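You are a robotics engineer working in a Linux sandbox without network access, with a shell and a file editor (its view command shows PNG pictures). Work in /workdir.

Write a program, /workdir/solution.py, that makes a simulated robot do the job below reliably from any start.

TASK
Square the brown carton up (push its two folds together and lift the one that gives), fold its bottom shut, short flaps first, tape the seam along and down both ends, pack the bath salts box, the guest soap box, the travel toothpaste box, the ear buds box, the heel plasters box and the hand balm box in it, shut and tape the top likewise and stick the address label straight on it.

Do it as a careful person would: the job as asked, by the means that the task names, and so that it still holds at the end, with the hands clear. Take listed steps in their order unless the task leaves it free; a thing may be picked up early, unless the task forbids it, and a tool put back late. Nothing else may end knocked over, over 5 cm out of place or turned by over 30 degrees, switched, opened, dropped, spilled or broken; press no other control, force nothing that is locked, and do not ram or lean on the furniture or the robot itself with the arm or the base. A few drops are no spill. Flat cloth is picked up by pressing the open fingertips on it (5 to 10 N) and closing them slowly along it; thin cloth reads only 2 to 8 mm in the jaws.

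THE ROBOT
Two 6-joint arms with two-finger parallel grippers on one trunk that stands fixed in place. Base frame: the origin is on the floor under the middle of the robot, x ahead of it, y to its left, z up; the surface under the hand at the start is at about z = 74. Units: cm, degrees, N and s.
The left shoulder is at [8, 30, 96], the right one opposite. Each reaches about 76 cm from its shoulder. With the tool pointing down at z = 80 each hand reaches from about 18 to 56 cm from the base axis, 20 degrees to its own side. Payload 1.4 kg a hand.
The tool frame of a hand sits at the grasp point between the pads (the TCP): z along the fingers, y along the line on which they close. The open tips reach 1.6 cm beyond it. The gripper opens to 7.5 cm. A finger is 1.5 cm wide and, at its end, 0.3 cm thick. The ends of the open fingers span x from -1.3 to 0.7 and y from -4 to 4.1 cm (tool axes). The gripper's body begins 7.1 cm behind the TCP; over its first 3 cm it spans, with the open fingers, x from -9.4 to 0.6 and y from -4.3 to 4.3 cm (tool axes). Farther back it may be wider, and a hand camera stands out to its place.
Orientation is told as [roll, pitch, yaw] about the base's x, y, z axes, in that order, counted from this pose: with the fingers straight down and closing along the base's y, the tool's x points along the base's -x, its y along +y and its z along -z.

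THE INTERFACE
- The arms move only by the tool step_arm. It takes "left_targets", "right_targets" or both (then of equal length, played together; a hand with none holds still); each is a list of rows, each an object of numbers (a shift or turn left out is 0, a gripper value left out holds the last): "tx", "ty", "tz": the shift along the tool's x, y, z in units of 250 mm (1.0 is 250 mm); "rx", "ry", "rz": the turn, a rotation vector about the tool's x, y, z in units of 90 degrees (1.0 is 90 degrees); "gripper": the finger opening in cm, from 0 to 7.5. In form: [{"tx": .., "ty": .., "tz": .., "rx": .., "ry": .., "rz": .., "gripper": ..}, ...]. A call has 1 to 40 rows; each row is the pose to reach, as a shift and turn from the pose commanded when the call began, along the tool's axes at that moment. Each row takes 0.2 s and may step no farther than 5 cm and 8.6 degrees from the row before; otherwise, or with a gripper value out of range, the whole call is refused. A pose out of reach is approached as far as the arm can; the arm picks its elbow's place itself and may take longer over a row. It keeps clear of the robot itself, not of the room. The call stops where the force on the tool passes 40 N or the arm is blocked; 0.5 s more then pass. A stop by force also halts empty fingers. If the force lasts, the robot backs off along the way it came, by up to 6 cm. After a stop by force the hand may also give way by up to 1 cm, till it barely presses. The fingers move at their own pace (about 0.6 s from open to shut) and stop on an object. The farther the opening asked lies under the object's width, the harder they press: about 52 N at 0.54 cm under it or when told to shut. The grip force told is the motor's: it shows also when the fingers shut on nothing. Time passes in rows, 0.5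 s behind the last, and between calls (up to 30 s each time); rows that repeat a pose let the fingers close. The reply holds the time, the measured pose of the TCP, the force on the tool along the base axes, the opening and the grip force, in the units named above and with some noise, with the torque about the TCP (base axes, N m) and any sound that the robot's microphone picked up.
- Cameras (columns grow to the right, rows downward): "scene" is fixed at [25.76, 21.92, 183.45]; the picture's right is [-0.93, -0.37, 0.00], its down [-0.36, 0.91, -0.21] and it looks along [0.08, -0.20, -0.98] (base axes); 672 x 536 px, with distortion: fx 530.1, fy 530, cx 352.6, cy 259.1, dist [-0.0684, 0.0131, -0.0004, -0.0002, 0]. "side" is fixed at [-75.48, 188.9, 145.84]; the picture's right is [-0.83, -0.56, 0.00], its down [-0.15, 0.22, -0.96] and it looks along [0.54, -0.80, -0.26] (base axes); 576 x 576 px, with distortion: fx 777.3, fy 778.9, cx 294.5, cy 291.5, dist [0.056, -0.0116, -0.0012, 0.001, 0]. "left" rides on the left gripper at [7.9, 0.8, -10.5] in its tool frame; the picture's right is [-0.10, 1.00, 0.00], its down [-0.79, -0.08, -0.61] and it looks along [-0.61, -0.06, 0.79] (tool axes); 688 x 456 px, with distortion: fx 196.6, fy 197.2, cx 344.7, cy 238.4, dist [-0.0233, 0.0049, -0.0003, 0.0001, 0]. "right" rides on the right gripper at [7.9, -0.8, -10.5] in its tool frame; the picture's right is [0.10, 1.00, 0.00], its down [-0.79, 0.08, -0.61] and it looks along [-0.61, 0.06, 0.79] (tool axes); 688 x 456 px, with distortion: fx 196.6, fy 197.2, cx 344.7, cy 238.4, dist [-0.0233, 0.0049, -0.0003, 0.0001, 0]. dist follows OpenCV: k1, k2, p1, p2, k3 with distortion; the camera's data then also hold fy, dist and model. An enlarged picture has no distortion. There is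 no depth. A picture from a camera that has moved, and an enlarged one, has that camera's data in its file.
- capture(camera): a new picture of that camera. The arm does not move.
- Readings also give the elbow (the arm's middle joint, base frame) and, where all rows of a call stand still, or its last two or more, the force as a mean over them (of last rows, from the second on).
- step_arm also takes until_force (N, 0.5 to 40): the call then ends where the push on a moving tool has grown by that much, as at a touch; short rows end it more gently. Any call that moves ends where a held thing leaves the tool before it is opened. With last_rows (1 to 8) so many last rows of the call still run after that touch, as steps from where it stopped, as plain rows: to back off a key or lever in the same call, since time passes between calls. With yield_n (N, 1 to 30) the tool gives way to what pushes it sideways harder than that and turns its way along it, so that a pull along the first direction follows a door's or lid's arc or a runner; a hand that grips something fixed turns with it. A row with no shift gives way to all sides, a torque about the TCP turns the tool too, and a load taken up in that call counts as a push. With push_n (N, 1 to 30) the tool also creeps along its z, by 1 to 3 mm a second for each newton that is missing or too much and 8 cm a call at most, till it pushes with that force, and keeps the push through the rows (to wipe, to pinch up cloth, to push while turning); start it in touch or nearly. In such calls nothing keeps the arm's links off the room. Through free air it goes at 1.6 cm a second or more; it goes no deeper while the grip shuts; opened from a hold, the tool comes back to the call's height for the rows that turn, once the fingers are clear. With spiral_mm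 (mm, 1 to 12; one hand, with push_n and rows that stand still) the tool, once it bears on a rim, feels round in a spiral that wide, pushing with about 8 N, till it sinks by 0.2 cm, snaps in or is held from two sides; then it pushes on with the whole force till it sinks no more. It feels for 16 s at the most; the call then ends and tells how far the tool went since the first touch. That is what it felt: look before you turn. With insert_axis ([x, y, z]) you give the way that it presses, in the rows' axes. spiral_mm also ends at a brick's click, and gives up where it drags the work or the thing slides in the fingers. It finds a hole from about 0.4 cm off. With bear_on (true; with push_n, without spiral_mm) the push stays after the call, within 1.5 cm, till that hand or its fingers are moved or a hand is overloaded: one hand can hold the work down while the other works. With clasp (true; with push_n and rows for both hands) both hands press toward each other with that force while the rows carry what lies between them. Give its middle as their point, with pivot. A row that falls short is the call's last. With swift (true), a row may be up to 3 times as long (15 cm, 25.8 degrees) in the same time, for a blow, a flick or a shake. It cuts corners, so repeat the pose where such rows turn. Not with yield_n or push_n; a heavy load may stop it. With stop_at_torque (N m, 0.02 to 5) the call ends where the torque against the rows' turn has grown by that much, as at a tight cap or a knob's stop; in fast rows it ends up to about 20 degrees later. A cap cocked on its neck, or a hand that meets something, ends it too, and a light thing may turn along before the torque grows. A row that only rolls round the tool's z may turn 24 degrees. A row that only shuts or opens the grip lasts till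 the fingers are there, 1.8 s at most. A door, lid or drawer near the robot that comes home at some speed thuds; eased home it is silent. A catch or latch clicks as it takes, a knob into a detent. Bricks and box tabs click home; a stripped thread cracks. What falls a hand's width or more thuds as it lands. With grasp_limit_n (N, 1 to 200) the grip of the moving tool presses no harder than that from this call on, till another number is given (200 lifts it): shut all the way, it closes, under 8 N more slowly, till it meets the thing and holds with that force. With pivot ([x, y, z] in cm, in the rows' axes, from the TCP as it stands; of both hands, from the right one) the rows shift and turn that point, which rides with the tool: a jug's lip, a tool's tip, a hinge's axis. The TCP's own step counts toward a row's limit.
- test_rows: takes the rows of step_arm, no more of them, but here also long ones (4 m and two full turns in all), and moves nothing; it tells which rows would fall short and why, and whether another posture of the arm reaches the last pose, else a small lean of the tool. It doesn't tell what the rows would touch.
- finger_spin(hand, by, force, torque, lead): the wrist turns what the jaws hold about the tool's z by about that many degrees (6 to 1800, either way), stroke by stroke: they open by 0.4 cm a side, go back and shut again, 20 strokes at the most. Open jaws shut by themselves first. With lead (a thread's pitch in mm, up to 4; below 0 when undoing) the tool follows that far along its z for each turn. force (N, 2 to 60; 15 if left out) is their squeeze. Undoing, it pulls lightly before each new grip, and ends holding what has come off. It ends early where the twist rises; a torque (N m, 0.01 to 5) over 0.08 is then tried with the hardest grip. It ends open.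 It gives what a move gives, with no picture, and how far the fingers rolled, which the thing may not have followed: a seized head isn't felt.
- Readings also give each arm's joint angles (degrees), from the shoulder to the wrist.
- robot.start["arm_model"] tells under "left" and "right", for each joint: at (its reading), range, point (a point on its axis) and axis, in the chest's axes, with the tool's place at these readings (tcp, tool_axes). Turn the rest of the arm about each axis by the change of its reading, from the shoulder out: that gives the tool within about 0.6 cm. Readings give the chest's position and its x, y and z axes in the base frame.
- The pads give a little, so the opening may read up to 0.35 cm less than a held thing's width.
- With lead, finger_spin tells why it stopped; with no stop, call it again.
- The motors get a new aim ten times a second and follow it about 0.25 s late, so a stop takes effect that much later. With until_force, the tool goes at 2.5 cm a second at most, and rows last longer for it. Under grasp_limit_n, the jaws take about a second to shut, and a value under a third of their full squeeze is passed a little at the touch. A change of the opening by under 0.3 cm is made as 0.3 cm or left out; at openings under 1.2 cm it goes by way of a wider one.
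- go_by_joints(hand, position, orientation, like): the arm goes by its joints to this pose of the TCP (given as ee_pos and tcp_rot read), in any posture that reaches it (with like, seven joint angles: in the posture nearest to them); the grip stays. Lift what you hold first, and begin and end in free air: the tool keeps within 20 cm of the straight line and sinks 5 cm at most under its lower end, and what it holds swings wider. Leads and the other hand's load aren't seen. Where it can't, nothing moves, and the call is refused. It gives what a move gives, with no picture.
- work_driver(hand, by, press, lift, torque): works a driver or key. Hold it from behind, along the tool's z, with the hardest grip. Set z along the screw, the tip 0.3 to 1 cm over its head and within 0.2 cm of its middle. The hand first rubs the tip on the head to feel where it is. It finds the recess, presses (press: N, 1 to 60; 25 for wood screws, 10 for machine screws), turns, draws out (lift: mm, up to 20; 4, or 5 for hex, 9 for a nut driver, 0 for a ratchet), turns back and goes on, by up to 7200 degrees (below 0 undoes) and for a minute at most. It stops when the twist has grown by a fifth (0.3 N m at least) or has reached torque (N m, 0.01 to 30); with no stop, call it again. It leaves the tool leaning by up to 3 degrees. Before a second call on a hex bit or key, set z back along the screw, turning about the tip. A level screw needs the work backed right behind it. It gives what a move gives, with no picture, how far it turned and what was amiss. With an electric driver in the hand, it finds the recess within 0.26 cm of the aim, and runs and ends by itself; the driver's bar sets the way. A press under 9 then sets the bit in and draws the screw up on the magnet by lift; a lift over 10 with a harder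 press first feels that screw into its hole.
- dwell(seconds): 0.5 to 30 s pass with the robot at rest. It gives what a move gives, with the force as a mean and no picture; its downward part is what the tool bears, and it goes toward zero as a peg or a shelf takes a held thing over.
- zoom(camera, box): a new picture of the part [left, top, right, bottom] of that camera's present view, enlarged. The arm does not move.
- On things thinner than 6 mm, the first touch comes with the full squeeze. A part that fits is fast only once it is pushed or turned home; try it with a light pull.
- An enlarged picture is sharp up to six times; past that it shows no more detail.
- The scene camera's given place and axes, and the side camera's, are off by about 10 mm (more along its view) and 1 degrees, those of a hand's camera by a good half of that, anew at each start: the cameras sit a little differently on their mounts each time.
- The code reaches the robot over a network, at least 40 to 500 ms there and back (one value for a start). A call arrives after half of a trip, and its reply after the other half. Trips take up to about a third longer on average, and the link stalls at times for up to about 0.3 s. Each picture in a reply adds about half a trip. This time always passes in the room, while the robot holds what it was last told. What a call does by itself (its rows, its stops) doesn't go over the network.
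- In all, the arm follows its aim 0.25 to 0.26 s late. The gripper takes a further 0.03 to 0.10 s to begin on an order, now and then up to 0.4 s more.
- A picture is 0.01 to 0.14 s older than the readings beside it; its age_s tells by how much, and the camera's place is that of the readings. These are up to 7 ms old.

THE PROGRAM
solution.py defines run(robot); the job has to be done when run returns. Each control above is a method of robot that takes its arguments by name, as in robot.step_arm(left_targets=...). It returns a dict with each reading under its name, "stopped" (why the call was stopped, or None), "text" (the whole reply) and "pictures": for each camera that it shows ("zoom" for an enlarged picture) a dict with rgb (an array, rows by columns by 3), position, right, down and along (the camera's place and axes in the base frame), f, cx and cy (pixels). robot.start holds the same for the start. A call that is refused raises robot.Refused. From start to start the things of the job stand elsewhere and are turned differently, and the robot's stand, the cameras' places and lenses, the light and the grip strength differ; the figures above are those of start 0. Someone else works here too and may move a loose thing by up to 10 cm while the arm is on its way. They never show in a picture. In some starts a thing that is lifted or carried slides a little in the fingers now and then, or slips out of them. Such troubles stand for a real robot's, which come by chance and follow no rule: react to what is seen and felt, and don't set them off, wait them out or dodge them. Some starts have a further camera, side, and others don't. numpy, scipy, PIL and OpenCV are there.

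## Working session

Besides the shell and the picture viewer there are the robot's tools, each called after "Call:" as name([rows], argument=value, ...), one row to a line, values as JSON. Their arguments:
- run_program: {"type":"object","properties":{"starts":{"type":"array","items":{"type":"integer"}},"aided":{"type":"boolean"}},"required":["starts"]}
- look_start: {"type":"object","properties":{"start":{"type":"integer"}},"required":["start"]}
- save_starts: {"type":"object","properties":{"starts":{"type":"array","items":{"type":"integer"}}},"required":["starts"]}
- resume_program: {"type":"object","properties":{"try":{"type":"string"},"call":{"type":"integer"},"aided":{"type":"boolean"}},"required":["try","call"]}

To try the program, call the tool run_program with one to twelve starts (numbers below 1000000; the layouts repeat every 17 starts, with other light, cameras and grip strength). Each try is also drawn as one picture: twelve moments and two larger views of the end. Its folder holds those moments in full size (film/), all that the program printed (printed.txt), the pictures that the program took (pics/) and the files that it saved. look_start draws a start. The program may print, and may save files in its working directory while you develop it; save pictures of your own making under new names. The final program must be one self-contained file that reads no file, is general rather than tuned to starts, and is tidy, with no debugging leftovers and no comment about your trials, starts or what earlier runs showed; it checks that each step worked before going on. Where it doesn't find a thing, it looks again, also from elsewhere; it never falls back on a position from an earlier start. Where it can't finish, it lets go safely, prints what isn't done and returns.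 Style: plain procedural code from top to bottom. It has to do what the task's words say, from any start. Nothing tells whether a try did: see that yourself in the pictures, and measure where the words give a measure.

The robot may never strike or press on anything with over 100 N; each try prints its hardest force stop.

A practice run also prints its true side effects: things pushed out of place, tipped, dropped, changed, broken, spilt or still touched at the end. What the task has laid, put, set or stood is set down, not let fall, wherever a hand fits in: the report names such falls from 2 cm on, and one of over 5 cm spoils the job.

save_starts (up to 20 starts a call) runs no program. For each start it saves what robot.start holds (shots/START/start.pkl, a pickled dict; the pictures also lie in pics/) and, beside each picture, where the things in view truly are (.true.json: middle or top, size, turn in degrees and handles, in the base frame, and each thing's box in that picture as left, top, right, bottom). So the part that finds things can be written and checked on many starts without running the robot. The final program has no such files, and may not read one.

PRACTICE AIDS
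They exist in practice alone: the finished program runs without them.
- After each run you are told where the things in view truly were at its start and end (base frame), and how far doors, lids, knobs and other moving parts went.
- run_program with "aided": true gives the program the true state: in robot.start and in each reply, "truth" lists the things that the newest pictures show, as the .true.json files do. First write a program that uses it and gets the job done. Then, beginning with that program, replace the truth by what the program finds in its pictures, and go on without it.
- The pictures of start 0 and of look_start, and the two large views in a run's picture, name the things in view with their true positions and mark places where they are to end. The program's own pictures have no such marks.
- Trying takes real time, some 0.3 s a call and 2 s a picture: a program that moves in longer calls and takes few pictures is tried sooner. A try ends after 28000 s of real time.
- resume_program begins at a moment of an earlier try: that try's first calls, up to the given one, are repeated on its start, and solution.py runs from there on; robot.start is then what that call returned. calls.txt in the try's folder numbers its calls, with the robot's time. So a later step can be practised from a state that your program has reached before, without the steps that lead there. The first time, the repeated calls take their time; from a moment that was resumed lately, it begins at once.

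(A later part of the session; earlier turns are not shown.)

View /workdir/tmp/c251.png

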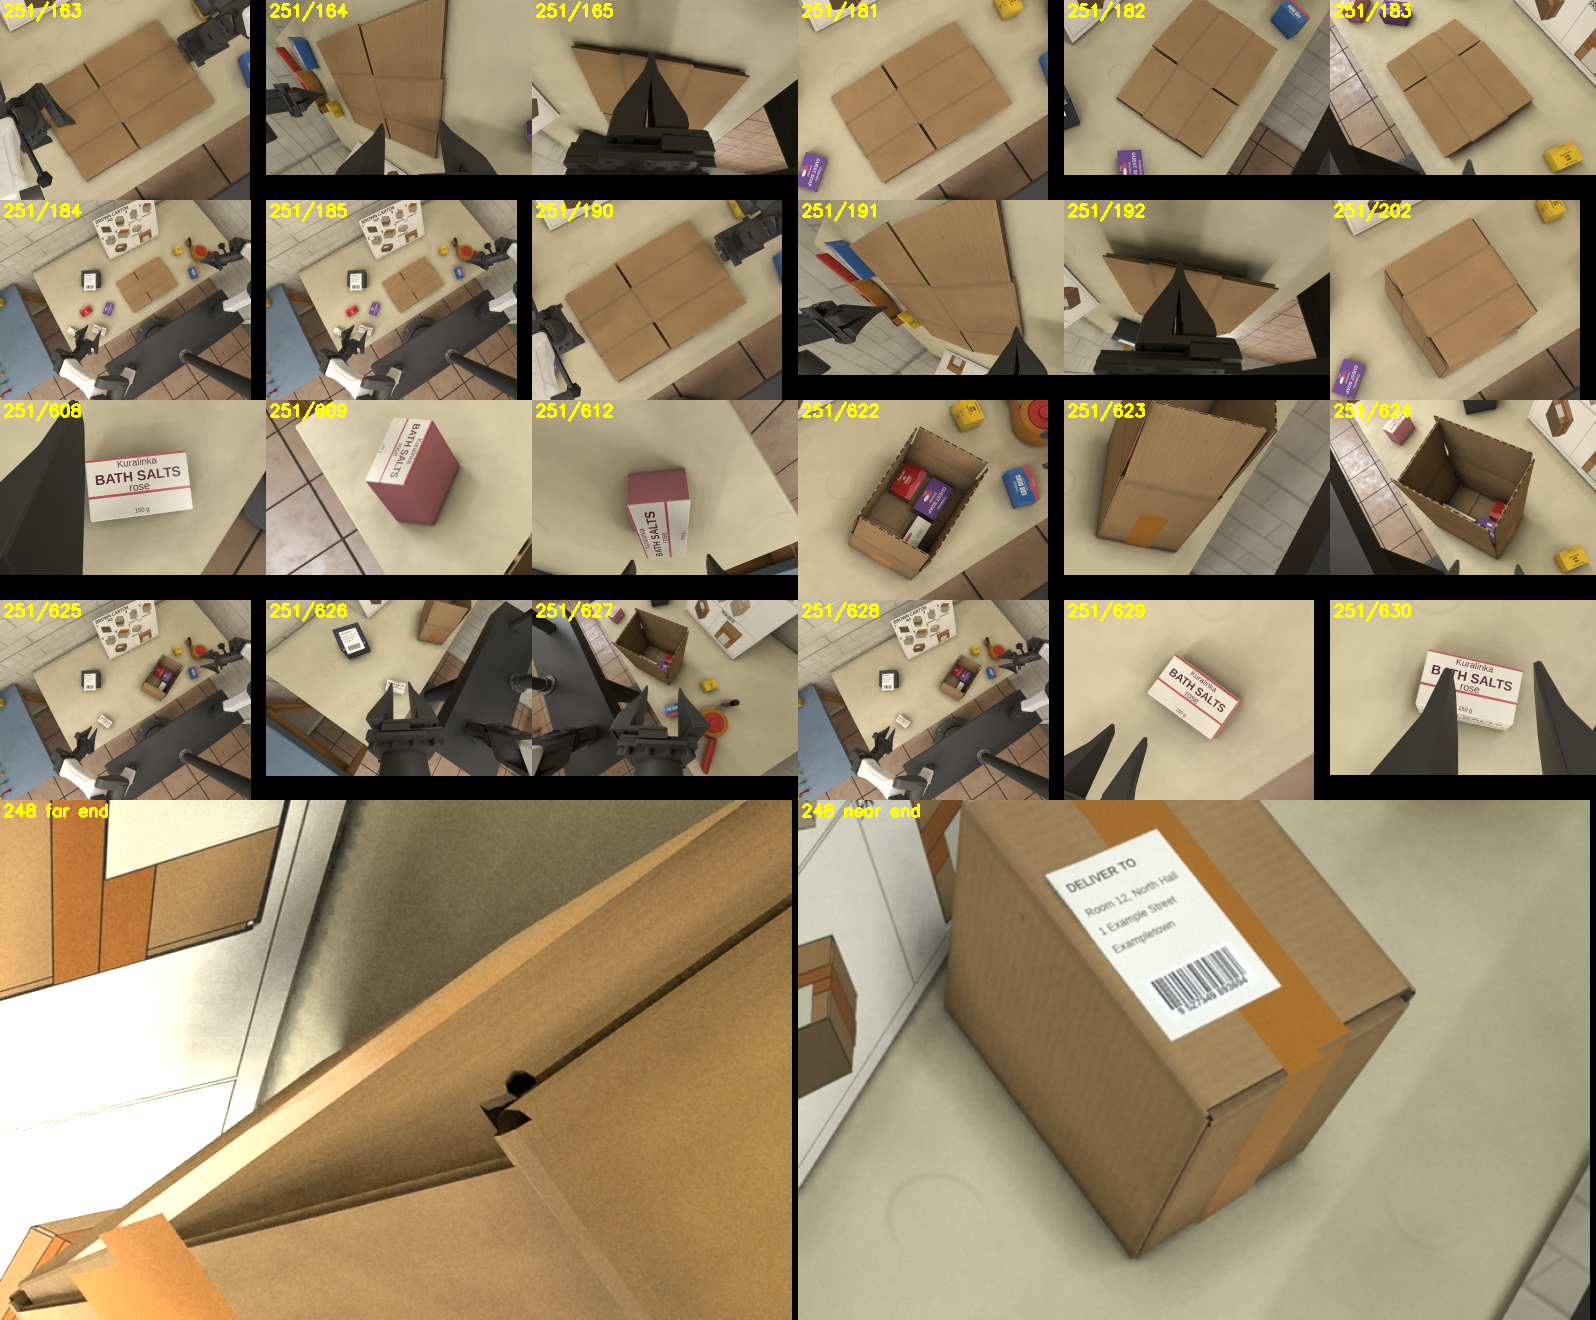

